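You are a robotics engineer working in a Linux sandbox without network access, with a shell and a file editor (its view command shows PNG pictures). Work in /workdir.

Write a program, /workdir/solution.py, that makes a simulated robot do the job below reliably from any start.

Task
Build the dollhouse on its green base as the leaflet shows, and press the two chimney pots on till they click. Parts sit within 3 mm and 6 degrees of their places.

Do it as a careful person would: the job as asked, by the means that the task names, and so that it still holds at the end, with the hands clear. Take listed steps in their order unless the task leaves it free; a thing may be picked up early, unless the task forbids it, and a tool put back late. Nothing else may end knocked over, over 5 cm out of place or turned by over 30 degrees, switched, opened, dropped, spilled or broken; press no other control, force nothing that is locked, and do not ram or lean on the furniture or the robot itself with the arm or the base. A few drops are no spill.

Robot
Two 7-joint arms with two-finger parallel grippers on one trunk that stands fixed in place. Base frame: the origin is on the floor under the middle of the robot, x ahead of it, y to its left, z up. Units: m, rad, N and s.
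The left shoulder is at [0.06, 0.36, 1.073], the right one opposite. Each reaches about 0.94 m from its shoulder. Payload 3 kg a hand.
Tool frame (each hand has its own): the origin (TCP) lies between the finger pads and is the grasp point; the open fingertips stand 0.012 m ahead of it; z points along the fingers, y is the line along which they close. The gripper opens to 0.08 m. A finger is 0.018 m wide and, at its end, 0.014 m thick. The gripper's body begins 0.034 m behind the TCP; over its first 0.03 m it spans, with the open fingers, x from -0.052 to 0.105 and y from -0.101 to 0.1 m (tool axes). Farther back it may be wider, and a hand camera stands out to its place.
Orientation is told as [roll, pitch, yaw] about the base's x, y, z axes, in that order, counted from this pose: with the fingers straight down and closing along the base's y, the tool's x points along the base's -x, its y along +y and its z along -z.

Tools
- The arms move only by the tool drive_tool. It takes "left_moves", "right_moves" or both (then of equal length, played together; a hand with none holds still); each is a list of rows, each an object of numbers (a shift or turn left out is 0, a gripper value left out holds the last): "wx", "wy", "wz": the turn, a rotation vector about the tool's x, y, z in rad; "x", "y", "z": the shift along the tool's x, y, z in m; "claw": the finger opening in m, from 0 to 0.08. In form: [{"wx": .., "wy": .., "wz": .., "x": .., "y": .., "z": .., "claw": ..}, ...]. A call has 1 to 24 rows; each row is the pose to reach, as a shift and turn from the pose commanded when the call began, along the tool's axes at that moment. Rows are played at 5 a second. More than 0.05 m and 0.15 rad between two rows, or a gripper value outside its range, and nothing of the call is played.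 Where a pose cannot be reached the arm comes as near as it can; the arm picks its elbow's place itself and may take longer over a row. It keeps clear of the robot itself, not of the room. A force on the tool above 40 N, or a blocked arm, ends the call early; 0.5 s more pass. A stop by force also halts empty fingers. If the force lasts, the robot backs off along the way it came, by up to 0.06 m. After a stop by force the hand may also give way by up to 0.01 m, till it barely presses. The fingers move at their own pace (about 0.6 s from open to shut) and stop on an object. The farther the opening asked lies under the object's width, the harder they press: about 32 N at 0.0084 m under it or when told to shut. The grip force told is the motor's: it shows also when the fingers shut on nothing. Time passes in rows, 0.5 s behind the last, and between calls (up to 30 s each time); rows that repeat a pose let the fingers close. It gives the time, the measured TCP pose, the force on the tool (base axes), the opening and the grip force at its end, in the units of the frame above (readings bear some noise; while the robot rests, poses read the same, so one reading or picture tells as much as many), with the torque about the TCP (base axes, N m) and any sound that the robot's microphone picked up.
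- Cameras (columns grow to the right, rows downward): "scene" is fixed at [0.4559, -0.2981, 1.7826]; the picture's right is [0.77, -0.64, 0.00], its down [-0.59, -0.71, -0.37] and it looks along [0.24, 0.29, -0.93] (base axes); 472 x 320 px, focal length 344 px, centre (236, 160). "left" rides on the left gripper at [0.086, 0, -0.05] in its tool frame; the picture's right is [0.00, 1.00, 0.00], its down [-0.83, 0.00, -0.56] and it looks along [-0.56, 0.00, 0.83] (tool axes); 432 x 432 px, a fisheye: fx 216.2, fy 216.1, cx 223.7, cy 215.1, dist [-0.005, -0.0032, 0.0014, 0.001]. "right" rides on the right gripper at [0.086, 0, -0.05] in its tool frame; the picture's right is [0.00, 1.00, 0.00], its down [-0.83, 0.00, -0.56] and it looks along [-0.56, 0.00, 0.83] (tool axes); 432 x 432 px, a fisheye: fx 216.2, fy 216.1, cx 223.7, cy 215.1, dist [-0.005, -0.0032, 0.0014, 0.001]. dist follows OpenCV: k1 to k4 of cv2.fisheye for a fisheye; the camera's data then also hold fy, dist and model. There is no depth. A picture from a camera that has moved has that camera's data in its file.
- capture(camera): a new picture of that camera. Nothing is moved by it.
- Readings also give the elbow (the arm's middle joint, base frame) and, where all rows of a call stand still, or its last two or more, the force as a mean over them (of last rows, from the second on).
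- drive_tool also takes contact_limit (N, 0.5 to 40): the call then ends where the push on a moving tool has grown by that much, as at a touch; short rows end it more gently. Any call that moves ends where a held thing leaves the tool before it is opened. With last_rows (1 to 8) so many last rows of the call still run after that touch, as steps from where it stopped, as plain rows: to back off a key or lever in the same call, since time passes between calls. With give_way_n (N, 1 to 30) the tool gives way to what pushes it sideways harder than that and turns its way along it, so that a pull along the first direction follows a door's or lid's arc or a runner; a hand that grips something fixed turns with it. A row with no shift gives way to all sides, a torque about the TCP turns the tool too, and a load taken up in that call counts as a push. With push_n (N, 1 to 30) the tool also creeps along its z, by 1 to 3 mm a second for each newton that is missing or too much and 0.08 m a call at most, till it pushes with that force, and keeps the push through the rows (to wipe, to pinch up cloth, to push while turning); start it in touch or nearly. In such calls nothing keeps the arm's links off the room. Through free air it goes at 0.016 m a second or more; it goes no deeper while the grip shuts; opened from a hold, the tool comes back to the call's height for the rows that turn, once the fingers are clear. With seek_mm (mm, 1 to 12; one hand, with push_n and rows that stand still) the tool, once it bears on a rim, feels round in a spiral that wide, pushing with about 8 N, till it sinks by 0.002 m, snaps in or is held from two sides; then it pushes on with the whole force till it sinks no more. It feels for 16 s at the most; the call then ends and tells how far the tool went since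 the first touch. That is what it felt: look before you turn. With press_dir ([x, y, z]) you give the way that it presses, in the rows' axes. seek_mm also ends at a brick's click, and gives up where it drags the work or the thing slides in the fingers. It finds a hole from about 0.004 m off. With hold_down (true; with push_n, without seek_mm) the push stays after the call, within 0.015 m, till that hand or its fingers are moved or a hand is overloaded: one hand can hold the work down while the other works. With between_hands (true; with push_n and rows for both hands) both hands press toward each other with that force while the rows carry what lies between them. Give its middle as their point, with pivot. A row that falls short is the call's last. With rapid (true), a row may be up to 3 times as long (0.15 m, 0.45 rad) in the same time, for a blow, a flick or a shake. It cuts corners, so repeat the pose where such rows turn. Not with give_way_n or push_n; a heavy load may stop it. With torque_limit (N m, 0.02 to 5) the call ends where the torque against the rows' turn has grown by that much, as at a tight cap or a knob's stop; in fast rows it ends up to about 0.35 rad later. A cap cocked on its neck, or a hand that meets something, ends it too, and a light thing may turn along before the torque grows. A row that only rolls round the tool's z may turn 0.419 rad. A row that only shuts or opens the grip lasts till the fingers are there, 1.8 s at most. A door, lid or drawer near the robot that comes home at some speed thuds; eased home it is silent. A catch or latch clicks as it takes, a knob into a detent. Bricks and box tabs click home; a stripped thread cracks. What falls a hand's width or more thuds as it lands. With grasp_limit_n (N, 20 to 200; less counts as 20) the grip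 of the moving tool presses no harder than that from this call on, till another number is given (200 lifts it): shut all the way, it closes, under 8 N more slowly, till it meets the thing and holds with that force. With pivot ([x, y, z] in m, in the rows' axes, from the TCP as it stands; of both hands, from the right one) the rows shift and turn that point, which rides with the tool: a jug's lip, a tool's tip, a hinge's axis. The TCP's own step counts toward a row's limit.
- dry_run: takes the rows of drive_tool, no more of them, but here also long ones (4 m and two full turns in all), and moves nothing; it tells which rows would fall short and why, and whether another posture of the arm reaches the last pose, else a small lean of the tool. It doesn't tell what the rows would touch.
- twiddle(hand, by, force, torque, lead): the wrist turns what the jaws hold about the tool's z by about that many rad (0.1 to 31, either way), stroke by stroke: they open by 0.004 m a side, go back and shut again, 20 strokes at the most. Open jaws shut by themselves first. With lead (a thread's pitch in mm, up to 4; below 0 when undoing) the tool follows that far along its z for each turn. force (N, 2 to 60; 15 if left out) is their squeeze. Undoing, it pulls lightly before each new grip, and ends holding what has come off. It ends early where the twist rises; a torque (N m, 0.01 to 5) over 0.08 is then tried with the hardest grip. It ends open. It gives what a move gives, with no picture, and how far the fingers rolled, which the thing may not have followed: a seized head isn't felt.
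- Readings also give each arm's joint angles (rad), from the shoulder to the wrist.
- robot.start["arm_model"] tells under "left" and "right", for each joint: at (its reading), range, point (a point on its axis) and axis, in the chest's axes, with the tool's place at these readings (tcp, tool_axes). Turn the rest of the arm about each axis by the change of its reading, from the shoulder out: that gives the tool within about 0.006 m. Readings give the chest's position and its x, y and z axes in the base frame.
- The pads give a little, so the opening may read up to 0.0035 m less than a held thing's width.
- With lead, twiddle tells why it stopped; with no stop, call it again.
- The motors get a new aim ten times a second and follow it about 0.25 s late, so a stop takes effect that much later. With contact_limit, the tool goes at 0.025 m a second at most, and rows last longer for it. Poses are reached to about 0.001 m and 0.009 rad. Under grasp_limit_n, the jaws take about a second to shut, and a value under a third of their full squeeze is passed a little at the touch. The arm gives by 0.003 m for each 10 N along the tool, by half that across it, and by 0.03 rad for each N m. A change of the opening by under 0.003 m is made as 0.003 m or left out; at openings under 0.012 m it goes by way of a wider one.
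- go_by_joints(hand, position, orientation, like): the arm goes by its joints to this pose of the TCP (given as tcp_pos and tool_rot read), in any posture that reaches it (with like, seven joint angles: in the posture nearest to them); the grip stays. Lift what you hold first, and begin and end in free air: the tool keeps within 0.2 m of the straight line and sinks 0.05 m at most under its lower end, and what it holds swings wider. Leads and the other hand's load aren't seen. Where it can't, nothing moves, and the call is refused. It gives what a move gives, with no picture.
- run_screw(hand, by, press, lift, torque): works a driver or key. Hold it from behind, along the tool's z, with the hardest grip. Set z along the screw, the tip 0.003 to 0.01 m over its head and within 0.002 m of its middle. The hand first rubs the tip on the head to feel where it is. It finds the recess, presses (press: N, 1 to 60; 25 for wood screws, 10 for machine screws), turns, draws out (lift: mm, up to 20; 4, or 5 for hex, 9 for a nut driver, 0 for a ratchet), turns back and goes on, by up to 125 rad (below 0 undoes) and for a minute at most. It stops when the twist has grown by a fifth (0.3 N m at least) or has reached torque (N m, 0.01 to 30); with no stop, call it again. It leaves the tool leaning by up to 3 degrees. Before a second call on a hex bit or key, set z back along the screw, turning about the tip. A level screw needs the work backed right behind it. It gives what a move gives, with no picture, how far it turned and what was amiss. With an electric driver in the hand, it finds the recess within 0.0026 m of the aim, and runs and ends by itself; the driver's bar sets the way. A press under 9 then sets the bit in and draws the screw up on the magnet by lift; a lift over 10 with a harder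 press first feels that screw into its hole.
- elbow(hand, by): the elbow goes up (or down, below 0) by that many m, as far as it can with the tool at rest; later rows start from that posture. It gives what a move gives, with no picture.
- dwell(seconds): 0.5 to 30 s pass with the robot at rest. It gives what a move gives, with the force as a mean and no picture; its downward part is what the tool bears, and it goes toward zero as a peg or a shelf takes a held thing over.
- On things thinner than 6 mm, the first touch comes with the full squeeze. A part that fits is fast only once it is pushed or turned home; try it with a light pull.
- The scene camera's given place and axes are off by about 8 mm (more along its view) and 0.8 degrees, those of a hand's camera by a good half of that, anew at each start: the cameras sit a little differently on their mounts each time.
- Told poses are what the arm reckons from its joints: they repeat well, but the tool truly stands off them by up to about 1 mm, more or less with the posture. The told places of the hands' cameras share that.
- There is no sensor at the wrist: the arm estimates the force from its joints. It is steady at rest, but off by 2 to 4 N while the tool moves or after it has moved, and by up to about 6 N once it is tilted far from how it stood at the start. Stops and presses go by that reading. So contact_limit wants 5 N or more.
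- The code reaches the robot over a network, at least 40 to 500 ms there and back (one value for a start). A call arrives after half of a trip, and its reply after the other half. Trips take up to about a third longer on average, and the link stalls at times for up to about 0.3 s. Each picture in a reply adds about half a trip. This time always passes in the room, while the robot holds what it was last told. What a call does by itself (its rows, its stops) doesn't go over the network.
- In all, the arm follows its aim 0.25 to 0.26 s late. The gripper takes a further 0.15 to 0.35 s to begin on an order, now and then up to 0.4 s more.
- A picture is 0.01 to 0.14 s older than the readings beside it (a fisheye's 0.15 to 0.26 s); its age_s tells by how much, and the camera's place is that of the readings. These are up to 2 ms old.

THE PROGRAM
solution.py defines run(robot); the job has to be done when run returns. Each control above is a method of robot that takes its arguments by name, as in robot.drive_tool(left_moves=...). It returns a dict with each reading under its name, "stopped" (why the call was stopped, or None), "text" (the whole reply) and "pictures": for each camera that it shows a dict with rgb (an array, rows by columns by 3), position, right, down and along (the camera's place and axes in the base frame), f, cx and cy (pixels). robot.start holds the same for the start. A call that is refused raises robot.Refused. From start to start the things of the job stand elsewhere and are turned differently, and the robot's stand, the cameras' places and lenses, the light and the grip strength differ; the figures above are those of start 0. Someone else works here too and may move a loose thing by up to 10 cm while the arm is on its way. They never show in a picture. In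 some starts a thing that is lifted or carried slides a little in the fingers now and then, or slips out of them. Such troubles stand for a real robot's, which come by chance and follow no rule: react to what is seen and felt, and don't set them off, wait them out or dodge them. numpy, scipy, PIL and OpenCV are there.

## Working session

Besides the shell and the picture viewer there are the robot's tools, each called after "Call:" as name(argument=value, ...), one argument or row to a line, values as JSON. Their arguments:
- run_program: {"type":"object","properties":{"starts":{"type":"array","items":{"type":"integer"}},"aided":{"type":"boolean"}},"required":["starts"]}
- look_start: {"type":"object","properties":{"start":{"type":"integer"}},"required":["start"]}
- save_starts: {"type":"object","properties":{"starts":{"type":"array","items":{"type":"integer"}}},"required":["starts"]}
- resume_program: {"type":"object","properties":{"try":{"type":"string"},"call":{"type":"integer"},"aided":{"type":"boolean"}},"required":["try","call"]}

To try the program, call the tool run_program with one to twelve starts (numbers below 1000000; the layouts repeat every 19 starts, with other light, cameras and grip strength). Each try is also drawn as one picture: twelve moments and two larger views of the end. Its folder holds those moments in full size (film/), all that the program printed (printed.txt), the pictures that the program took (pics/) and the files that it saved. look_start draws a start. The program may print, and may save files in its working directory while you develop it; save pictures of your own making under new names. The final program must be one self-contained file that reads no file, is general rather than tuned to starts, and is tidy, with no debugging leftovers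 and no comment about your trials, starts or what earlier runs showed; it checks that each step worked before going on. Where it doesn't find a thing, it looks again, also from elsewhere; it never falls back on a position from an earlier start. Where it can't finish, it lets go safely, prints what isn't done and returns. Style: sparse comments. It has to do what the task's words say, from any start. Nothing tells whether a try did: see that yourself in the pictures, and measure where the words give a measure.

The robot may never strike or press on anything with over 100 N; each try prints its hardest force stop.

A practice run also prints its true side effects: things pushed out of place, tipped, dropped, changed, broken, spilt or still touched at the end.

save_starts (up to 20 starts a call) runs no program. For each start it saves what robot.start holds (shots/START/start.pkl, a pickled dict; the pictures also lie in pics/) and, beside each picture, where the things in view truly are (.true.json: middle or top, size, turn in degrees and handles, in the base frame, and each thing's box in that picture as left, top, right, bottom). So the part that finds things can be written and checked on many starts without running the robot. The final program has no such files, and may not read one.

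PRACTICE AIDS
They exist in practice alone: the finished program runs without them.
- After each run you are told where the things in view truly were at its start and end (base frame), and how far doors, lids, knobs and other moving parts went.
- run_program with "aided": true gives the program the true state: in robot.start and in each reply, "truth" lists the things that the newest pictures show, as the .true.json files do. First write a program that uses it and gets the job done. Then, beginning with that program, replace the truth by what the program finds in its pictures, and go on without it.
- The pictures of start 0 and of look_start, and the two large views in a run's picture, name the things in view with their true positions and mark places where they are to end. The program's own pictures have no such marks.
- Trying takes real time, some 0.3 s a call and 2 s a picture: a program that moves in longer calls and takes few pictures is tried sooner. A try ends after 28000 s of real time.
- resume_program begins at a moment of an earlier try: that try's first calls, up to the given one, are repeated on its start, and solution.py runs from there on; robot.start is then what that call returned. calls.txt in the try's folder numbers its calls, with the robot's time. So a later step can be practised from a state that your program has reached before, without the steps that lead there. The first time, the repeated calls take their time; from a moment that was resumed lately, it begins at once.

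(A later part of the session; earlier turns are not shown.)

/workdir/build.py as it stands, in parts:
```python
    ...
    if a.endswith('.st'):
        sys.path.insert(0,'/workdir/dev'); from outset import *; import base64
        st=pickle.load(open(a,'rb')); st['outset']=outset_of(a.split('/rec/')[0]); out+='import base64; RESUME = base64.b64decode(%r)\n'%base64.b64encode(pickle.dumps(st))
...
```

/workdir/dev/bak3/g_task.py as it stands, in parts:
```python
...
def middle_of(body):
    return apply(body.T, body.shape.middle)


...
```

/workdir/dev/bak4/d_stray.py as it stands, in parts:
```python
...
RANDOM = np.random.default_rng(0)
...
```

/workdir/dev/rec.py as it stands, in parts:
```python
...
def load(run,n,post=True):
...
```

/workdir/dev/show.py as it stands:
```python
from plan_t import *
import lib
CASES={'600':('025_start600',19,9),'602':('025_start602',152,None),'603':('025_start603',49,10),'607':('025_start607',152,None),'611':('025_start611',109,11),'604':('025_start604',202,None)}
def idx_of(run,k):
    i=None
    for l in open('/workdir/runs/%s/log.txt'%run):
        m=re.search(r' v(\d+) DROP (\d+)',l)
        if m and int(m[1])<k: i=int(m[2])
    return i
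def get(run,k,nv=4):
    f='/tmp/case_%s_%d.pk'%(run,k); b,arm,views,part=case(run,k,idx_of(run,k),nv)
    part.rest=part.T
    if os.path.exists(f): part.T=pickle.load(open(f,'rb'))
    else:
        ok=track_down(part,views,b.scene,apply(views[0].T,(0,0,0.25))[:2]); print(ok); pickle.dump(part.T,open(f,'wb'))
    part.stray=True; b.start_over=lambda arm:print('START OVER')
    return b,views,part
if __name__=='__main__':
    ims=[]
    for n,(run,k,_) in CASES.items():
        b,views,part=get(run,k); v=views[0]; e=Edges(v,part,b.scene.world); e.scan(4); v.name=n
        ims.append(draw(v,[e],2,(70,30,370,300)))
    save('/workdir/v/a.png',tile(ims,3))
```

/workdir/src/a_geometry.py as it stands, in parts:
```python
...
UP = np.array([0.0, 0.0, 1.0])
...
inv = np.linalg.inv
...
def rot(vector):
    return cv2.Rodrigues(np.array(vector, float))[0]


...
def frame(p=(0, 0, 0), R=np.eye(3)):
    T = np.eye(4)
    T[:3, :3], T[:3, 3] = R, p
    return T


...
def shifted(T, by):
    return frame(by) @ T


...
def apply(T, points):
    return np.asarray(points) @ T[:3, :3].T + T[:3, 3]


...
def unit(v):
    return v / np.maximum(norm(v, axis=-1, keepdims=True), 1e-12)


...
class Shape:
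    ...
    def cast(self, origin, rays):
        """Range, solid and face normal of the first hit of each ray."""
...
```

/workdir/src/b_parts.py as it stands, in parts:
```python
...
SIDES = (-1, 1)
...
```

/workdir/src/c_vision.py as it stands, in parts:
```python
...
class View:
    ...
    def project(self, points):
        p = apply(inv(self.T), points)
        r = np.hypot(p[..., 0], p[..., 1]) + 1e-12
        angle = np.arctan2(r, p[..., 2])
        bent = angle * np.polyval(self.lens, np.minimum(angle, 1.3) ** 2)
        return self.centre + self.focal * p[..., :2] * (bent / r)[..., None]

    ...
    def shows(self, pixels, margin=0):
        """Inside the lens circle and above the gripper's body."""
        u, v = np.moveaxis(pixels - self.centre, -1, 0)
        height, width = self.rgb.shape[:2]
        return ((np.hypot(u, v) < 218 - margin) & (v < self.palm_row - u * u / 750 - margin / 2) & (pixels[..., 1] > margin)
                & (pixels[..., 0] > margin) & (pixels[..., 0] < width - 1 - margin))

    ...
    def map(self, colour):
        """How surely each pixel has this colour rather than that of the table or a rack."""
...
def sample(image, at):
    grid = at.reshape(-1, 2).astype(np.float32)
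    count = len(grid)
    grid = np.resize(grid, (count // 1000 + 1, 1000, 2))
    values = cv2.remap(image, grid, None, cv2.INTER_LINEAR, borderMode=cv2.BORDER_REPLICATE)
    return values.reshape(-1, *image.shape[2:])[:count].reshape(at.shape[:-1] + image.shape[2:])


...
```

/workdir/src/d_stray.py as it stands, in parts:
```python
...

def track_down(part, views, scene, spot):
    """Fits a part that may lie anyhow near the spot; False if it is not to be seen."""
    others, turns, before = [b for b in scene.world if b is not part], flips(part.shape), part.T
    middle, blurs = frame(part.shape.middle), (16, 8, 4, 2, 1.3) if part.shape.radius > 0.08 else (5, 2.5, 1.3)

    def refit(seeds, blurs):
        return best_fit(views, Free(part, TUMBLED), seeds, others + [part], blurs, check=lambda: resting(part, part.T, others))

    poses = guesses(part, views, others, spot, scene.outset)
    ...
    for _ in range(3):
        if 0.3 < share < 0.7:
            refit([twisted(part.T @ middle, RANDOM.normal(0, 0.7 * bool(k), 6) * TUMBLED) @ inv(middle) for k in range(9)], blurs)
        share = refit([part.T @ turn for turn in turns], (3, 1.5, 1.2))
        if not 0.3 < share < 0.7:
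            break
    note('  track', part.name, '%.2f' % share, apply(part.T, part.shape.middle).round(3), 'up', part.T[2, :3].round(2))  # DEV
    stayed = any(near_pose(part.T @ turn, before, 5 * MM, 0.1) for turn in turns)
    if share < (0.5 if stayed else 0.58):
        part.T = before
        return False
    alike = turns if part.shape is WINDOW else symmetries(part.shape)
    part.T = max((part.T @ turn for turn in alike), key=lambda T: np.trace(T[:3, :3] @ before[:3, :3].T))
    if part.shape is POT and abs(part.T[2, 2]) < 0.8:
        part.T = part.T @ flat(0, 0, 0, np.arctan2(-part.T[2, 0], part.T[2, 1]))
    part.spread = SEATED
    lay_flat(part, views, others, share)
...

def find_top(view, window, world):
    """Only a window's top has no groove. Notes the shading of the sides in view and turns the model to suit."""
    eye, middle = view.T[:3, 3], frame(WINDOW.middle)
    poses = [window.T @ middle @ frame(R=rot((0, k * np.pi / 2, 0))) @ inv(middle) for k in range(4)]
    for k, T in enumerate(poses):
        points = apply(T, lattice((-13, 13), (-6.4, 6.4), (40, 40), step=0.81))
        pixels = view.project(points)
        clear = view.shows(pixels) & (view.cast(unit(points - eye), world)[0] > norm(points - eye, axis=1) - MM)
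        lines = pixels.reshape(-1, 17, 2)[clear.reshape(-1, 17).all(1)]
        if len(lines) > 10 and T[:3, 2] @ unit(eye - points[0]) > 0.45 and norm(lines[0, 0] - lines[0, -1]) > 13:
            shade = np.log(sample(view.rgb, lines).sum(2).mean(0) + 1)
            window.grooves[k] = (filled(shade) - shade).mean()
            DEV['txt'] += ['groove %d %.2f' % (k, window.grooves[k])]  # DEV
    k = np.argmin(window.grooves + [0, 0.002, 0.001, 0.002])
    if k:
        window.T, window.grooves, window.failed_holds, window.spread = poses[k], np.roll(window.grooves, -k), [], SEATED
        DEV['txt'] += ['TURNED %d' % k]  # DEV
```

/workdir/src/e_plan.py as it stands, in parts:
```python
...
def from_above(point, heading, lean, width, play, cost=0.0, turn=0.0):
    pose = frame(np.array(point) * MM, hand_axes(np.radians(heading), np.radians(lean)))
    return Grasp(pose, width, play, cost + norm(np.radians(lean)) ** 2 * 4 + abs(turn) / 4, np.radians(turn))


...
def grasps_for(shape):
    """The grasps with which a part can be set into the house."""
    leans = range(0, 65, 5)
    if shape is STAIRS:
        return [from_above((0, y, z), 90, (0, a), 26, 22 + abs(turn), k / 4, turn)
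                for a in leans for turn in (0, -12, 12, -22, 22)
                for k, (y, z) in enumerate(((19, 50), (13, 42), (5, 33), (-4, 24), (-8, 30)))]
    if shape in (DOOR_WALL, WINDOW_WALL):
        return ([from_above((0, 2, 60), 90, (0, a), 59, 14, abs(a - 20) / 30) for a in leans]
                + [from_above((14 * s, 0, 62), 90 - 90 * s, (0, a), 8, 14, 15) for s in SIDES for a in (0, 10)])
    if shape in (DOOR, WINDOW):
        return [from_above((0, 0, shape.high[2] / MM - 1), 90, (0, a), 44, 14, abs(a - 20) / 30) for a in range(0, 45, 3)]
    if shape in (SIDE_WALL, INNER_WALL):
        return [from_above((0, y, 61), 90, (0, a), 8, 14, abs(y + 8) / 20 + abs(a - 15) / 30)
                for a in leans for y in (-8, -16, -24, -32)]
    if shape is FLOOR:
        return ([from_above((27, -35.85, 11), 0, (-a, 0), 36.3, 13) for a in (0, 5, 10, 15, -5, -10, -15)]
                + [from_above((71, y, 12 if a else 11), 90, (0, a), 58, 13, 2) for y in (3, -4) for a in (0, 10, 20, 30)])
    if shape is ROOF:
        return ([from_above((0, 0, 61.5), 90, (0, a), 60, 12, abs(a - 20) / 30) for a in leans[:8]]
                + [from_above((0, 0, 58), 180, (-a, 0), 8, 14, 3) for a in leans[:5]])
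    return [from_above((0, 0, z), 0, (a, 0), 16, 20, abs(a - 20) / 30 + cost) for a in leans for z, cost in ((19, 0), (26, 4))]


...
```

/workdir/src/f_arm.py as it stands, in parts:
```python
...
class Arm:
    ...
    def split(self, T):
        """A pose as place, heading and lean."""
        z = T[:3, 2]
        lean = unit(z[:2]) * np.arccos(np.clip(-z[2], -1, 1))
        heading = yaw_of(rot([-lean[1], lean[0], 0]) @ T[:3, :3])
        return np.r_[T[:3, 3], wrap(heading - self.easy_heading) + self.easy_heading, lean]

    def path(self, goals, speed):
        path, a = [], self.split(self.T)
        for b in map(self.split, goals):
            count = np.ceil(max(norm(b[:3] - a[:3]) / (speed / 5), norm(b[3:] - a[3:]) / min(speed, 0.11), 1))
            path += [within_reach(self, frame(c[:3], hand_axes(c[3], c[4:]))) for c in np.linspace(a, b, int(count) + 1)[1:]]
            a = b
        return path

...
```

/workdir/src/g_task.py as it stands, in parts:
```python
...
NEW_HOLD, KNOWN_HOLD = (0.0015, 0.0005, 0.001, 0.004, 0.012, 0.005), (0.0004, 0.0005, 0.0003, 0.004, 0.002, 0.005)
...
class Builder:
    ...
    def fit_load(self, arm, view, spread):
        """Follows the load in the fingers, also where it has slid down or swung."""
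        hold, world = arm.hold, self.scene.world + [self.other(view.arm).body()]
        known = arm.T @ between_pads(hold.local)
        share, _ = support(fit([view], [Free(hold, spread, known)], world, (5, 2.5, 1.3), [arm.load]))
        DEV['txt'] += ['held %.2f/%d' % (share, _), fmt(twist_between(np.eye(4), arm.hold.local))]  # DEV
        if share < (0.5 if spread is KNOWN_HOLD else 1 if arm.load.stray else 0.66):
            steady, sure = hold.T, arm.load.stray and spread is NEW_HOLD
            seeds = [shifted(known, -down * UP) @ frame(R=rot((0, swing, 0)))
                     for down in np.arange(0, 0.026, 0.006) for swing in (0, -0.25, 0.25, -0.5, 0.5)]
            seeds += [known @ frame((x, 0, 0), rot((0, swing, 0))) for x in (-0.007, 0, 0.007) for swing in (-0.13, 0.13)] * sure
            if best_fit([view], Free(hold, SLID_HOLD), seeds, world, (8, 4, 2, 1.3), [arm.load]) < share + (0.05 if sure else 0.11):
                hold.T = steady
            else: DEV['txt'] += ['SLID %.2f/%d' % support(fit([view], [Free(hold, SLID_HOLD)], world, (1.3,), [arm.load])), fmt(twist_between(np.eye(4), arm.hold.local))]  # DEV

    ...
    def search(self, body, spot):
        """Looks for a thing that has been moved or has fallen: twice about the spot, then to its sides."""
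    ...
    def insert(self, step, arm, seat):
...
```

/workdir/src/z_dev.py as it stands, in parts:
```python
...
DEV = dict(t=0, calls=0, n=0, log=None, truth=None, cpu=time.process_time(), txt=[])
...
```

View /workdir/v/a.png

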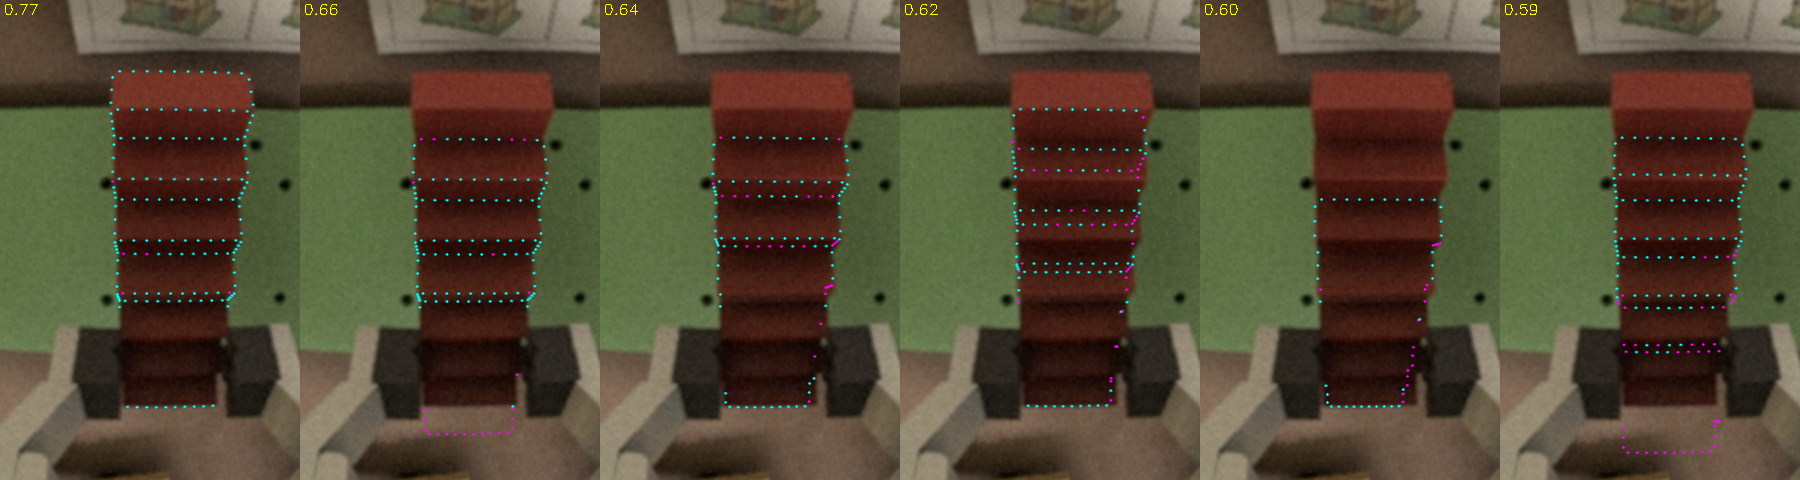

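```bash
cd /workdir; cp -r src dev/bak5; python - <<'EOF'
import sys; sys.path.insert(0,'/workdir/dev'); from ed import *
# slid loads
sub('d_stray.py','def find_top(view, window, world):','''def slid_poses(view, load, hold):
    """Poses of a hold, slid and swung between the pads, at which the load's outline covers most of its colours."""
    eye, points = view.T[:3, 3], RANDOM.normal(middle_of(load), 0.6 * load.shape.radius, (1200, 3))
    points = points[view.shows(view.project(points)) & np.isinf(view.cast(unit(points - eye), [])[0])][:600]
    own = np.max([sample(view.map(s.colour), view.project(points)) for s in load.shape.solids], axis=0) - 0.5

    def slid(x, z, swing):
        return hold @ frame((x, 0, z), rot((0, swing, 0)))

    def cover(slide):
        T = slid(*slide) @ load.local
        return own @ np.isfinite(load.shape.cast(apply(inv(T), eye), unit(points - eye) @ T[:3, :3])[0])

    slides = RANDOM.uniform((-0.016, -0.006, -0.8), (0.016, 0.026, 0.8), (600, 3))
    for scale in (0.6, 0.3):
        slides = np.repeat(sorted(slides, key=cover)[-20:], 10, axis=0)
        slides += RANDOM.normal(0, scale, slides.shape) * (0.005, 0.005, 0.2)
    return [slid(*slide) for slide in sorted(slides, key=cover)[-40::4]]


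def find_top(view, window, world):''',
'def track_down(part, views, scene, spot):','def track_down(part, views, scene, spot, least=0.58):',
'    if share < (0.5 if stayed else 0.58):','    if share < min(least, 0.5 if stayed else 1):')
sub('g_task.py','''            seeds = [shifted(known, -down * UP) @ frame(R=rot((0, swing, 0)))
                     for down in np.arange(0, 0.026, 0.006) for swing in (0, -0.25, 0.25, -0.5, 0.5)]
''','''            seeds = slid_poses(view, arm.load, arm.T)
            seeds += [shifted(known, -down * UP) @ frame(R=rot((0, swing, 0)))
                      for down in (0, 0.006, 0.012, 0.02) for swing in (0, -0.3, 0.3)]
''')
sub('e_plan.py',"""                + [from_above((14 * s, 0, 62), 90 - 90 * s, (0, a), 8, 14, 15) for s in SIDES for a in (0, 10)])""",
"""                + [from_above((14 * s, 0, 62), 90 - 90 * s, (a * s, 0), 8, 14, 15) for s in SIDES for a in (0, 15)])""")
EOF
cd dev; cat > sl2.py <<'EOF'
"""all views with a held load that were logged SLID or had a low share: old result against the new search"""
from rec import *
import re
lib.DEV['quiet']=True
ims=[]
for f in sorted(glob.glob('/workdir/runs/%s*/log.txt'%sys.argv[1])):
    run=f.split('/')[3]
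    for l in open(f):
        m=re.search(r' v(\d+) .*held ([\d.]+)/\d+ (\[.*?\])( SLID ([\d.]+)/\d+ (\[.*?\]))?',l)
        if not m or not(m[4] or float(m[2])<0.5): continue
        b,arm,v=load(run,int(m[1]),False); holder=next(a for a in b.arms if a.load); v.arm.T=v.arm.T
        t=time.time(); lib.DEV['txt']=[]; b.fit_load(holder,v,NEW_HOLD)
        print(run,m[1],holder.load.name,'S'*holder.load.stray,'old',m[2],m[5],m[6] or m[3],'new',*lib.DEV['txt'][-2:],'%.1fs'%(time.time()-t),flush=True)
EOF
(OMP_NUM_THREADS=1 python sl2.py '02[2-48]' > o1.txt 2>&1 &); OMP_NUM_THREADS=1 python sl2.py 029; cat o1.txt
```

```text
029_start901 118 window wall S old 0.42 None [0.1 -0.3 -0.8|-0 -5 0] new held 0.42/89 [0.1 -0.3 -0.8|-0 -5 0] 3.2s
029_start901 119 window wall S old 0.45 None [-0.6 -0.1 -0.2|-5 -5 -2] new held 0.45/114 [-0.6 -0.1 -0.2|-5 -5 -2] 3.3s
029_start901 120 window wall S old 0.41 None [-0.4 0.1 -0.1|-3 -5 -0] new held 0.41/112 [-0.4 0.2 0.0|-3 -4 -1] 3.4s
029_start901 121 window wall S old 0.41 None [-0.4 0.1 -0.0|-3 -5 -1] new held 0.41/112 [-0.4 0.2 0.0|-3 -5 -1] 4.2s
029_start901 122 window wall S old 0.42 None [-0.5 0.1 -0.0|-4 -5 -1] new held 0.42/112 [-0.6 0.1 0.0|-4 -5 -1] 4.0s
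029_start901 123 window wall S old 0.42 None [-0.6 0.0 -0.0|-3 -5 -1] new held 0.42/112 [-0.6 0.0 -0.1|-3 -4 -1] 4.1s
029_start902 16 staircase  old 0.37 0.64 [-6.9 0.4 18.4|-0 -361 3] new SLID 0.77/196 [6.9 0.5 14.6|2 -492 -0] 2.9s
029_start902 75 window S old 0.58 0.66 [-1.4 1.3 1.0|3 -33 0] new SLID 0.66/50 [-1.4 1.3 1.0|3 -33 0] 3.0s
029_start902 77 window S old 0.41 None [0.6 -0.1 0.3|0 -33 -2] new held 0.41/86 [0.6 -0.1 0.3|0 -33 -2] 3.2s
029_start902 79 window S old 0.39 None [-2.7 0.0 2.3|-0 6 0] new held 0.39/51 [-2.7 0.0 2.3|-0 6 0] 3.0s
029_start902 143 window S old 0.48 None [-1.0 0.3 0.6|-0 -16 1] new held 0.48/61 [-1.0 0.3 0.6|-0 -16 1] 3.0s
029_start904 21 door wall  old 0.41 0.73 [-3.4 0.4 9.6|-5 -2 -2] new SLID 0.73/323 [-3.4 0.4 9.6|-5 -2 -2] 3.9s
029_start904 107 window S old 0.49 None [-4.9 -0.3 0.7|1 4 -0] new held 0.49/96 [-4.9 -0.3 0.7|1 4 -0] 2.6s
029_start904 111 window S old 0.43 0.50 [-6.4 0.1 3.3|1 -163 -0] new SLID 0.50/39 [-6.4 0.1 3.3|1 -163 -0] 2.6s
029_start904 112 window S old 0.42 0.53 [-3.1 0.7 3.5|-1 -3 -0] new SLID 0.53/66 [-3.1 0.7 3.5|-1 -3 -0] 3.3s
029_start904 113 window S old 0.49 None [-3.5 0.5 3.7|-1 -2 1] new held 0.49/42 [-3.5 0.5 3.7|-1 -2 1] 3.1s
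029_start904 117 window S old 0.46 None [-3.1 -0.7 2.5|1 6 2] new held 0.46/77 [-3.1 -0.7 2.5|1 6 2] 3.1s
029_start905 50 window  old 0.38 None [-0.6 0.4 0.4|-1 0 0] new held 0.38/139 [-0.6 0.4 0.3|-1 2 0] 3.1s
029_start905 51 window  old 0.47 None [-0.6 0.4 0.3|-1 1 0] new held 0.47/139 [-0.5 0.4 0.3|-1 3 0] 3.1s
029_start905 52 window  old 0.47 None [-0.3 0.6 0.5|-1 1 -0] new held 0.47/139 [-0.3 0.6 0.4|-1 3 -0] 3.1s
029_start907 42 staircase S old 0.26 0.36 [4.5 1.9 2.7|-5 -237 14] new SLID 0.37/149 [5.7 2.1 2.1|-5 -270 10] 3.5s
029_start907 43 staircase S old 0.29 0.43 [14.1 -0.2 -5.5|1 -374 -0] new SLID 0.43/108 [14.1 -0.2 -5.5|1 -374 -0] 3.7s
029_start907 44 staircase S old 0.27 0.33 [7.9 0.0 0.8|-0 -154 3] new SLID 0.33/169 [6.1 0.0 2.3|-1 -117 5] 3.6s
029_start907 45 staircase S old 0.46 0.58 [3.4 3.0 4.5|-3 -191 -7] new SLID 0.57/149 [3.4 3.0 4.6|-3 -193 -8] 3.4s
029_start907 46 staircase S old 0.31 0.50 [5.4 0.8 -4.0|-2 -65 -0] new SLID 0.50/109 [5.4 0.8 -4.0|-2 -65 -0] 3.6s
029_start907 49 staircase S old 0.49 0.55 [-1.0 1.6 -1.8|10 -125 -7] new held 0.49/114 [-0.9 0.0 -1.8|5 -29 -3] 3.1s
029_start907 51 staircase S old 0.45 0.56 [-0.0 -1.6 -1.2|2 -127 11] new SLID 0.56/69 [-0.0 -1.6 -1.2|2 -127 11] 3.3s
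029_start907 184 chimney pot S old 0.67 0.73 [0.9 -0.2 1.0|0 -45 0] new SLID 0.68/21 [-0.2 -0.2 0.1|0 52 0] 2.0s
029_start908 48 window S old 0.66 0.74 [9.9 0.0 0.2|0 -7 0] new SLID 0.74/32 [9.9 0.0 0.2|0 -7 0] 1.8s
029_start908 49 window S old 0.32 0.73 [-0.9 -1.4 1.6|-9 -15 13] new SLID 0.73/183 [-0.9 -1.4 1.6|-9 -15 13] 3.2s
029_start908 55 window S old 0.41 0.47 [0.9 0.3 -2.5|-2 -44 -2] new SLID 0.47/176 [0.9 0.4 -2.5|-0 -44 -3] 3.3s
029_start908 57 window S old 0.53 0.58 [1.5 0.9 1.9|-1 20 2] new SLID 0.57/169 [1.5 0.9 1.9|-1 20 2] 3.4s
029_start908 63 door wall  old 0.28 0.66 [-2.9 0.6 13.2|-6 -4 2] new SLID 0.66/334 [-2.9 0.6 13.2|-6 -4 2] 3.9s
029_start909 41 window  old 0.42 None [-0.2 0.2 -0.3|3 -3 -2] new held 0.42/136 [-0.3 0.2 -0.2|3 -5 -2] 3.2s
029_start910 63 window S old 0.40 None [1.1 0.3 0.1|-1 20 0] new held 0.40/161 [1.1 0.3 0.1|-1 20 0] 3.3s
029_start910 64 window S old 0.60 0.71 [1.5 0.4 -1.5|-1 34 0] new SLID 0.63/60 [2.4 0.4 -0.1|-0 -42 1] 2.9s
029_start911 85 door S old 0.22 0.29 [11.5 1.3 0.6|-5 -617 6] new SLID 0.29/233 [11.1 1.5 0.2|-5 -582 10] 3.4s
029_start911 86 door S old 0.27 0.34 [10.7 0.9 -0.6|-3 -163 2] new SLID 0.34/192 [9.5 0.9 -0.3|-3 -160 2] 3.5s
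029_start911 87 door S old 0.29 0.34 [13.2 -0.9 -8.1|-2 -193 3] new SLID 0.34/264 [13.2 -0.9 -8.1|-2 -193 3] 3.4s
029_start911 88 door S old 0.36 0.42 [4.2 0.1 2.9|-2 -274 7] new SLID 0.42/240 [4.1 0.1 2.9|-3 -273 8] 3.4s
029_start911 89 door S old 0.30 0.48 [-2.5 -4.4 -7.4|-5 107 -4] new SLID 0.49/130 [1.3 -0.4 -4.2|-1 51 -4] 3.5s
029_start911 90 door S old 0.32 0.53 [-0.1 -4.7 -2.3|-1 -63 -1] new SLID 0.50/150 [3.7 -0.3 -1.3|-6 3 -2] 3.5s
029_start911 95 door S old 0.44 None [-1.5 0.1 -0.1|0 -13 2] new held 0.44/219 [-1.5 0.1 -0.1|0 -13 2] 3.2s
029_start911 115 window S old 0.43 None [-1.6 0.6 -0.4|-0 -7 -1] new held 0.43/128 [-1.6 0.6 -0.4|-0 -7 -1] 3.2s
029_start911 122 window S old 0.48 None [2.1 -0.1 -1.9|-2 4 -0] new held 0.48/114 [2.1 -0.1 -1.9|-2 4 -0] 3.3s
022_start401 65 window wall  old 0.24 0.71 [-5.8 0.3 16.8|1 -4 -9] new SLID 0.71/288 [-5.8 0.3 16.8|1 -4 -9] 3.3s
022_start402 87 side wall  old 0.42 0.70 [-4.2 0.4 13.7|-0 11 0] new SLID 0.70/83 [-4.2 0.4 13.7|-0 11 0] 2.1s
022_start406 76 side wall  old 0.32 0.73 [-1.1 1.0 18.6|0 16 7] new SLID 0.73/87 [-1.1 1.0 18.6|1 16 7] 2.7s
022_start406 93 inner wall  old 0.39 0.75 [-3.0 1.2 11.8|2 -9 2] new SLID 0.75/89 [-3.0 1.2 11.8|2 -9 2] 2.8s
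024_start501 16 staircase  old 0.43 0.81 [-6.9 1.0 18.5|-0 42 1] new SLID 0.81/44 [-6.9 1.0 18.5|-0 42 1] 2.3s
024_start501 81 window S old 0.47 None [-1.0 0.5 0.6|1 26 -1] new held 0.47/152 [-1.0 0.5 0.6|1 26 -1] 2.1s
024_start504 16 staircase  old 0.38 0.79 [-8.7 0.4 13.8|-0 4 1] new SLID 0.79/49 [-8.7 0.4 13.8|-0 4 1] 2.1s
024_start504 64 floor  old 0.48 0.76 [-0.4 0.7 1.8|-2 69 1] new held 0.77/310 [-0.4 0.6 1.8|-2 67 1] 0.2s
024_start506 35 window  old 0.43 None [-1.1 0.5 0.3|-1 1 1] new held 0.44/134 [-0.8 0.5 0.1|-1 -6 1] 2.1s
024_start510 35 window  old 0.46 None [-0.0 0.3 0.5|1 0 0] new held 0.46/151 [0.1 0.3 0.5|1 -5 0] 2.2s
024_start510 36 window  old 0.45 None [-0.1 -0.1 0.4|0 0 1] new held 0.46/151 [-0.4 -0.1 0.5|0 9 1] 2.2s
024_start510 37 window  old 0.44 None [-0.1 0.1 0.3|-0 0 1] new held 0.44/151 [0.1 0.1 0.2|-0 -2 1] 2.2s
024_start510 38 window  old 0.46 None [-0.1 0.2 0.3|-0 0 1] new held 0.46/151 [-0.3 0.2 0.3|-0 5 1] 2.3s
028_start800 38 side wall  old 0.38 0.71 [-3.4 0.8 14.4|-2 3 3] new SLID 0.71/80 [-3.4 0.8 14.4|-3 3 2] 1.9s
```

```bash
cd /workdir/runs; for f in 0[12]*_start*/log.txt; do awk -v f=${f%%/*} '/ grip /{g=$1; gl=$0} /STOP/{s=$0} /DROP/{ if (s !~ /INJECTED/) {x=$0; sub(/.*DROP [0-9]* */,"",x); print f, "dt", $1-g, x}; s=""}' $f; done | cut -c1-150; echo; for f in 0[12]*_start*/log.txt; do awk -v f=${f%%/*} '/####/{d=0} /DROP/{d=1} /==/{p=$5" "$6} /SLID/&&!d{x=$0; sub(/.*SLID/,"",x); print f,p,x}' $f; done
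```

```text
019_start207 dt 3 floor hand [0.608 0.028 0.865] picked at [0.609 0.028 0.749]
020_start300 dt 18 staircase h 10 home [ 0.864 -0.422  0.763]
020_start300 dt 19 chimney pot h 5 home [ 0.794 -0.435  0.732]
020_start300 dt 18 door h 11 home [0.804 0.407 0.755]
020_start300 dt 21 side wall h 35 home [0.704 0.228 0.768]
020_start300 dt 18 door wall h 32 home [0.862 0.303 0.768]
020_start301 dt 19 staircase h 10 home [ 0.88  -0.466  0.764]
020_start301 dt 25 chimney pot h 5 home [ 0.724 -0.447  0.732]
020_start301 dt 20 door h 11 home [0.782 0.401 0.755]
020_start301 dt 20 side wall h 35 home [0.646 0.198 0.769]
020_start301 dt 19 door wall h 32 home [0.834 0.292 0.769]
020_start302 dt 19 staircase h 10 home [ 0.841 -0.422  0.764]
020_start302 dt 23 chimney pot h 5 home [ 0.755 -0.447  0.732]
020_start302 dt 19 door h 11 home [0.777 0.402 0.756]
020_start302 dt 21 side wall h 35 home [0.631 0.228 0.769]
020_start302 dt 18 door wall h 32 home [0.84  0.3   0.769]
020_start303 dt 17 staircase h 10 home [ 0.835 -0.461  0.765]
020_start303 dt 20 floor h 5 home [ 0.834 -0.265  0.743]
020_start303 dt 18 door h 11 home [0.765 0.365 0.755]
020_start303 dt 19 side wall h 35 home [0.631 0.234 0.768]
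020_start303 dt 17 door wall h 32 home [0.854 0.286 0.769]
020_start304 dt 16 staircase h 10 home [ 0.894 -0.454  0.764]
020_start304 dt 17 chimney pot h 5 home [ 0.819 -0.484  0.732]
020_start304 dt 19 floor h 11 home [ 0.817 -0.264  0.742]
020_start304 dt 16 door h 35 home [0.786 0.396 0.755]
020_start304 dt 18 side wall h 32 home [0.65  0.208 0.768]
020_start304 dt 15 door wall h 15 home [0.845 0.292 0.768]
020_start305 dt 16 staircase h 10 home [ 0.89  -0.45   0.764]
020_start305 dt 18 chimney pot h 5 home [ 0.802 -0.467  0.732]
020_start305 dt 16 door h 11 home [0.754 0.37  0.756]
020_start305 dt 15 side wall h 35 home [0.628 0.239 0.769]
020_start305 dt 15 door wall h 32 home [0.825 0.272 0.768]
022_start403 dt 4 side wall hand [0.622 0.318 0.931] rest [0.638 0.318 0.769]
022_start411 dt 5 door wall hand [0.834 0.083 0.91 ] rest [0.819 0.284 0.768]
024_start501 dt 4 window hand [0.787 0.258 0.897] rest [0.787 0.258 0.745]
024_start502 dt 6 window hand [0.819 0.126 0.968] rest [0.775 0.345 0.745]
024_start503 dt 4 staircase hand [ 0.873 -0.431  0.865] rest [ 0.883 -0.455  0.763]
024_start504 dt 4 chimney pot hand [ 0.693 -0.41   0.845] rest [ 0.684 -0.46   0.732]
025_start602 dt 2 door wall hand [0.863 0.29  0.818] rest [0.861 0.29  0.768]
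025_start604 dt 5 window hand [0.795 0.21  0.892] rest [0.796 0.231 0.746]
025_start604 dt 4 inner wall hand [0.69  0.225 0.911] rest [0.687 0.261 0.768]
025_start604 dt 2 side wall hand [0.68  0.363 0.82 ] rest [0.642 0.358 0.769]
025_start609 dt 8 staircase hand [ 0.834 -0.038  0.875] rest [ 0.889 -0.451  0.762]
026_start700 dt 4 side wall hand [0.623 0.291 0.912] rest [0.648 0.309 0.769]
026_start702 dt 4 roof hand [ 0.658 -0.26   0.917] rest [ 0.659 -0.26   0.771]
026_start703 dt 3 chimney pot hand [ 0.711 -0.44   0.843] rest [ 0.711 -0.44   0.732]
026_start704 dt 2 floor hand [ 0.794 -0.285  0.856] rest [ 0.833 -0.263  0.743]
026_start705 dt 4 window hand [0.774 0.206 0.945] rest [0.77  0.274 0.746]
026_start705 dt 2 chimney pot hand [ 0.628 -0.414  0.764] rest [ 0.628 -0.414  0.732]
026_start708 dt 2 side wall hand [0.619 0.198 0.82 ] rest [0.642 0.191 0.769]
028_start800 dt 3 inner wall hand [0.659 0.261 0.907] rest [0.63  0.365 0.77 ]
029_start901 dt 4 window wall hand [0.866 0.204 0.918] rest [0.89  0.311 0.768]
029_start907 dt 4 chimney pot hand [ 0.771 -0.304  0.845] rest [ 0.766 -0.435  0.732]
029_start910 dt 7 staircase hand [ 0.819 -0.14   0.852] rest [ 0.819 -0.166  0.759]
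029_start910 dt 3 side wall hand [0.629 0.305 0.912] rest [0.636 0.304 0.768]
029_start911 dt 6 staircase hand [ 0.838 -0.045  0.875] rest [ 0.835 -0.46   0.764]

019_start201 side wall  0.68/61 [-1.3 0.5 -2.9|-1 -121 3]
019_start204 side wall  0.66/78 [-4.9 0.4 13.6|-1 9 3]
019_start206 staircase lean  0.68/62 [-0.9 0.3 1.5|-0 3 1]
019_start207 staircase lean  0.81/49 [-2.3 0.8 2.1|-1 13 0]
019_start207 door wall  0.73/279 [-5.1 0.2 9.6|0 -4 0]
019_start209 window lean  0.65/114 [-1.8 0.4 1.8|-2 28 1]
019_start211 staircase lean  0.81/48 [-2.5 -0.2 1.7|-0 7 1]
019_start211 side wall  0.74/79 [-1.8 0.3 4.6|-3 28 1]
019_start211 side wall  0.74/80 [-1.1 0.7 2.5|-1 -30 1]
019_start211 side wall  0.74/85 [-2.1 0.4 7.3|-4 61 3]
019_start211 side wall  0.70/80 [-2.2 0.2 8.0|-2 81 4]
019_start211 side wall  0.68/82 [-1.8 0.5 6.8|-2 64 4]
019_start211 side wall  0.77/63 [-0.6 0.4 -1.3|-0 -62 3]
022_start401 window wall  0.71/288 [-5.8 0.3 16.8|1 -4 -9]
022_start402 side wall  0.70/83 [-4.2 0.4 13.7|-0 11 0]
022_start406 side wall  0.73/87 [-1.1 1.0 18.6|0 16 7]
022_start406 inner wall  0.75/89 [-3.0 1.2 11.8|2 -9 2]
024_start501 staircase right  0.81/44 [-6.9 1.0 18.5|-0 42 1]
024_start504 staircase right  0.79/49 [-8.7 0.4 13.8|-0 4 1]
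024_start504 floor right  0.76/308 [-0.4 0.7 1.8|-2 69 1]
025_start602 side wall  0.72/110 [-1.6 0.3 16.5|-1 4 -1]
025_start602 window left  0.64/146 [-2.0 0.3 5.3|-1 1 1]
026_start700 inner wall  0.73/80 [-6.8 0.3 14.4|-1 2 1]
026_start700 inner wall  0.78/78 [-2.2 0.3 11.9|2 -3 -1]
028_start800 side wall  0.71/80 [-3.4 0.8 14.4|-2 3 3]
029_start902 staircase right  0.64/130 [-6.9 0.4 18.4|-0 -361 3]
029_start904 door wall  0.73/323 [-3.4 0.4 9.6|-5 -2 -2]
```

```bash
cd /workdir/dev; cat pl.py; cat lay.py | head -30; cat outset.py
```

```text
from show import *
for n in sys.argv[1:]:
    run,k,_=CASES[n]; b,views,part=get(run,k); b.drag=lambda p:print('   would drag')
    print(n,part.name,dry(b,b.steps[0],part),len(pinches(part.shape,15,(0,5,9,13,17),0)))
import json,numpy as np
def layout(s):
    th={}
    for c in ('scene','left','right'):
        for t in json.load(open(f'/workdir/shots/{s}/pics/000_{c}.true.json'))['things']:
            th[(t['name'],tuple(t['centre']))]=t
    return [th[k] for k in sorted(th)]
def ax(yaw):
    return np.array([np.cos(yaw),np.sin(yaw),0]),np.array([-np.sin(yaw),np.cos(yaw),0])
SL=np.array([0.06,0.36,1.073]); SR=SL*[1,-1,1]
def wrist(S,p,z):
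    F=p-0.207*z-S; e=F-z*(F@z); e/=np.linalg.norm(e); return np.linalg.norm(F-0.088*e)
def rect(c,yaw,a,b):
    U,V=ax(yaw); return np.array([c[:2]+U[:2]*a*i+V[:2]*b*j for i,j in((1,1),(-1,1),(-1,-1),(1,-1))])
def gap(A,B):
    g=-9
    for P,Q in((A,B),(B,A)):
        for i in range(4):
            e=P[(i+1)%4]-P[i]; n=np.array([e[1],-e[0]])/np.linalg.norm(e); g=max(g,((Q-P[i])@n).min())
    return g
import pickle,cv2,os
def outset_of(run):
    pics=[]
    while not os.path.exists(run+'/rec/step00.st'): run=open(run+'/origin').read().strip()
    for n in range(28):
        d=pickle.load(open('%s/rec/%03d.pk'%(run,n),'rb'))
        if d['label']!='survey': break
        pics.append((d['side'],{k:(cv2.imencode('.jpg',v[:,:,:3],[1,97])[1] if k=='rgb' else v) for k,v in d['pic'].items()}))
    return pics,pickle.load(open(run+'/rec/step00.st','rb'))
```

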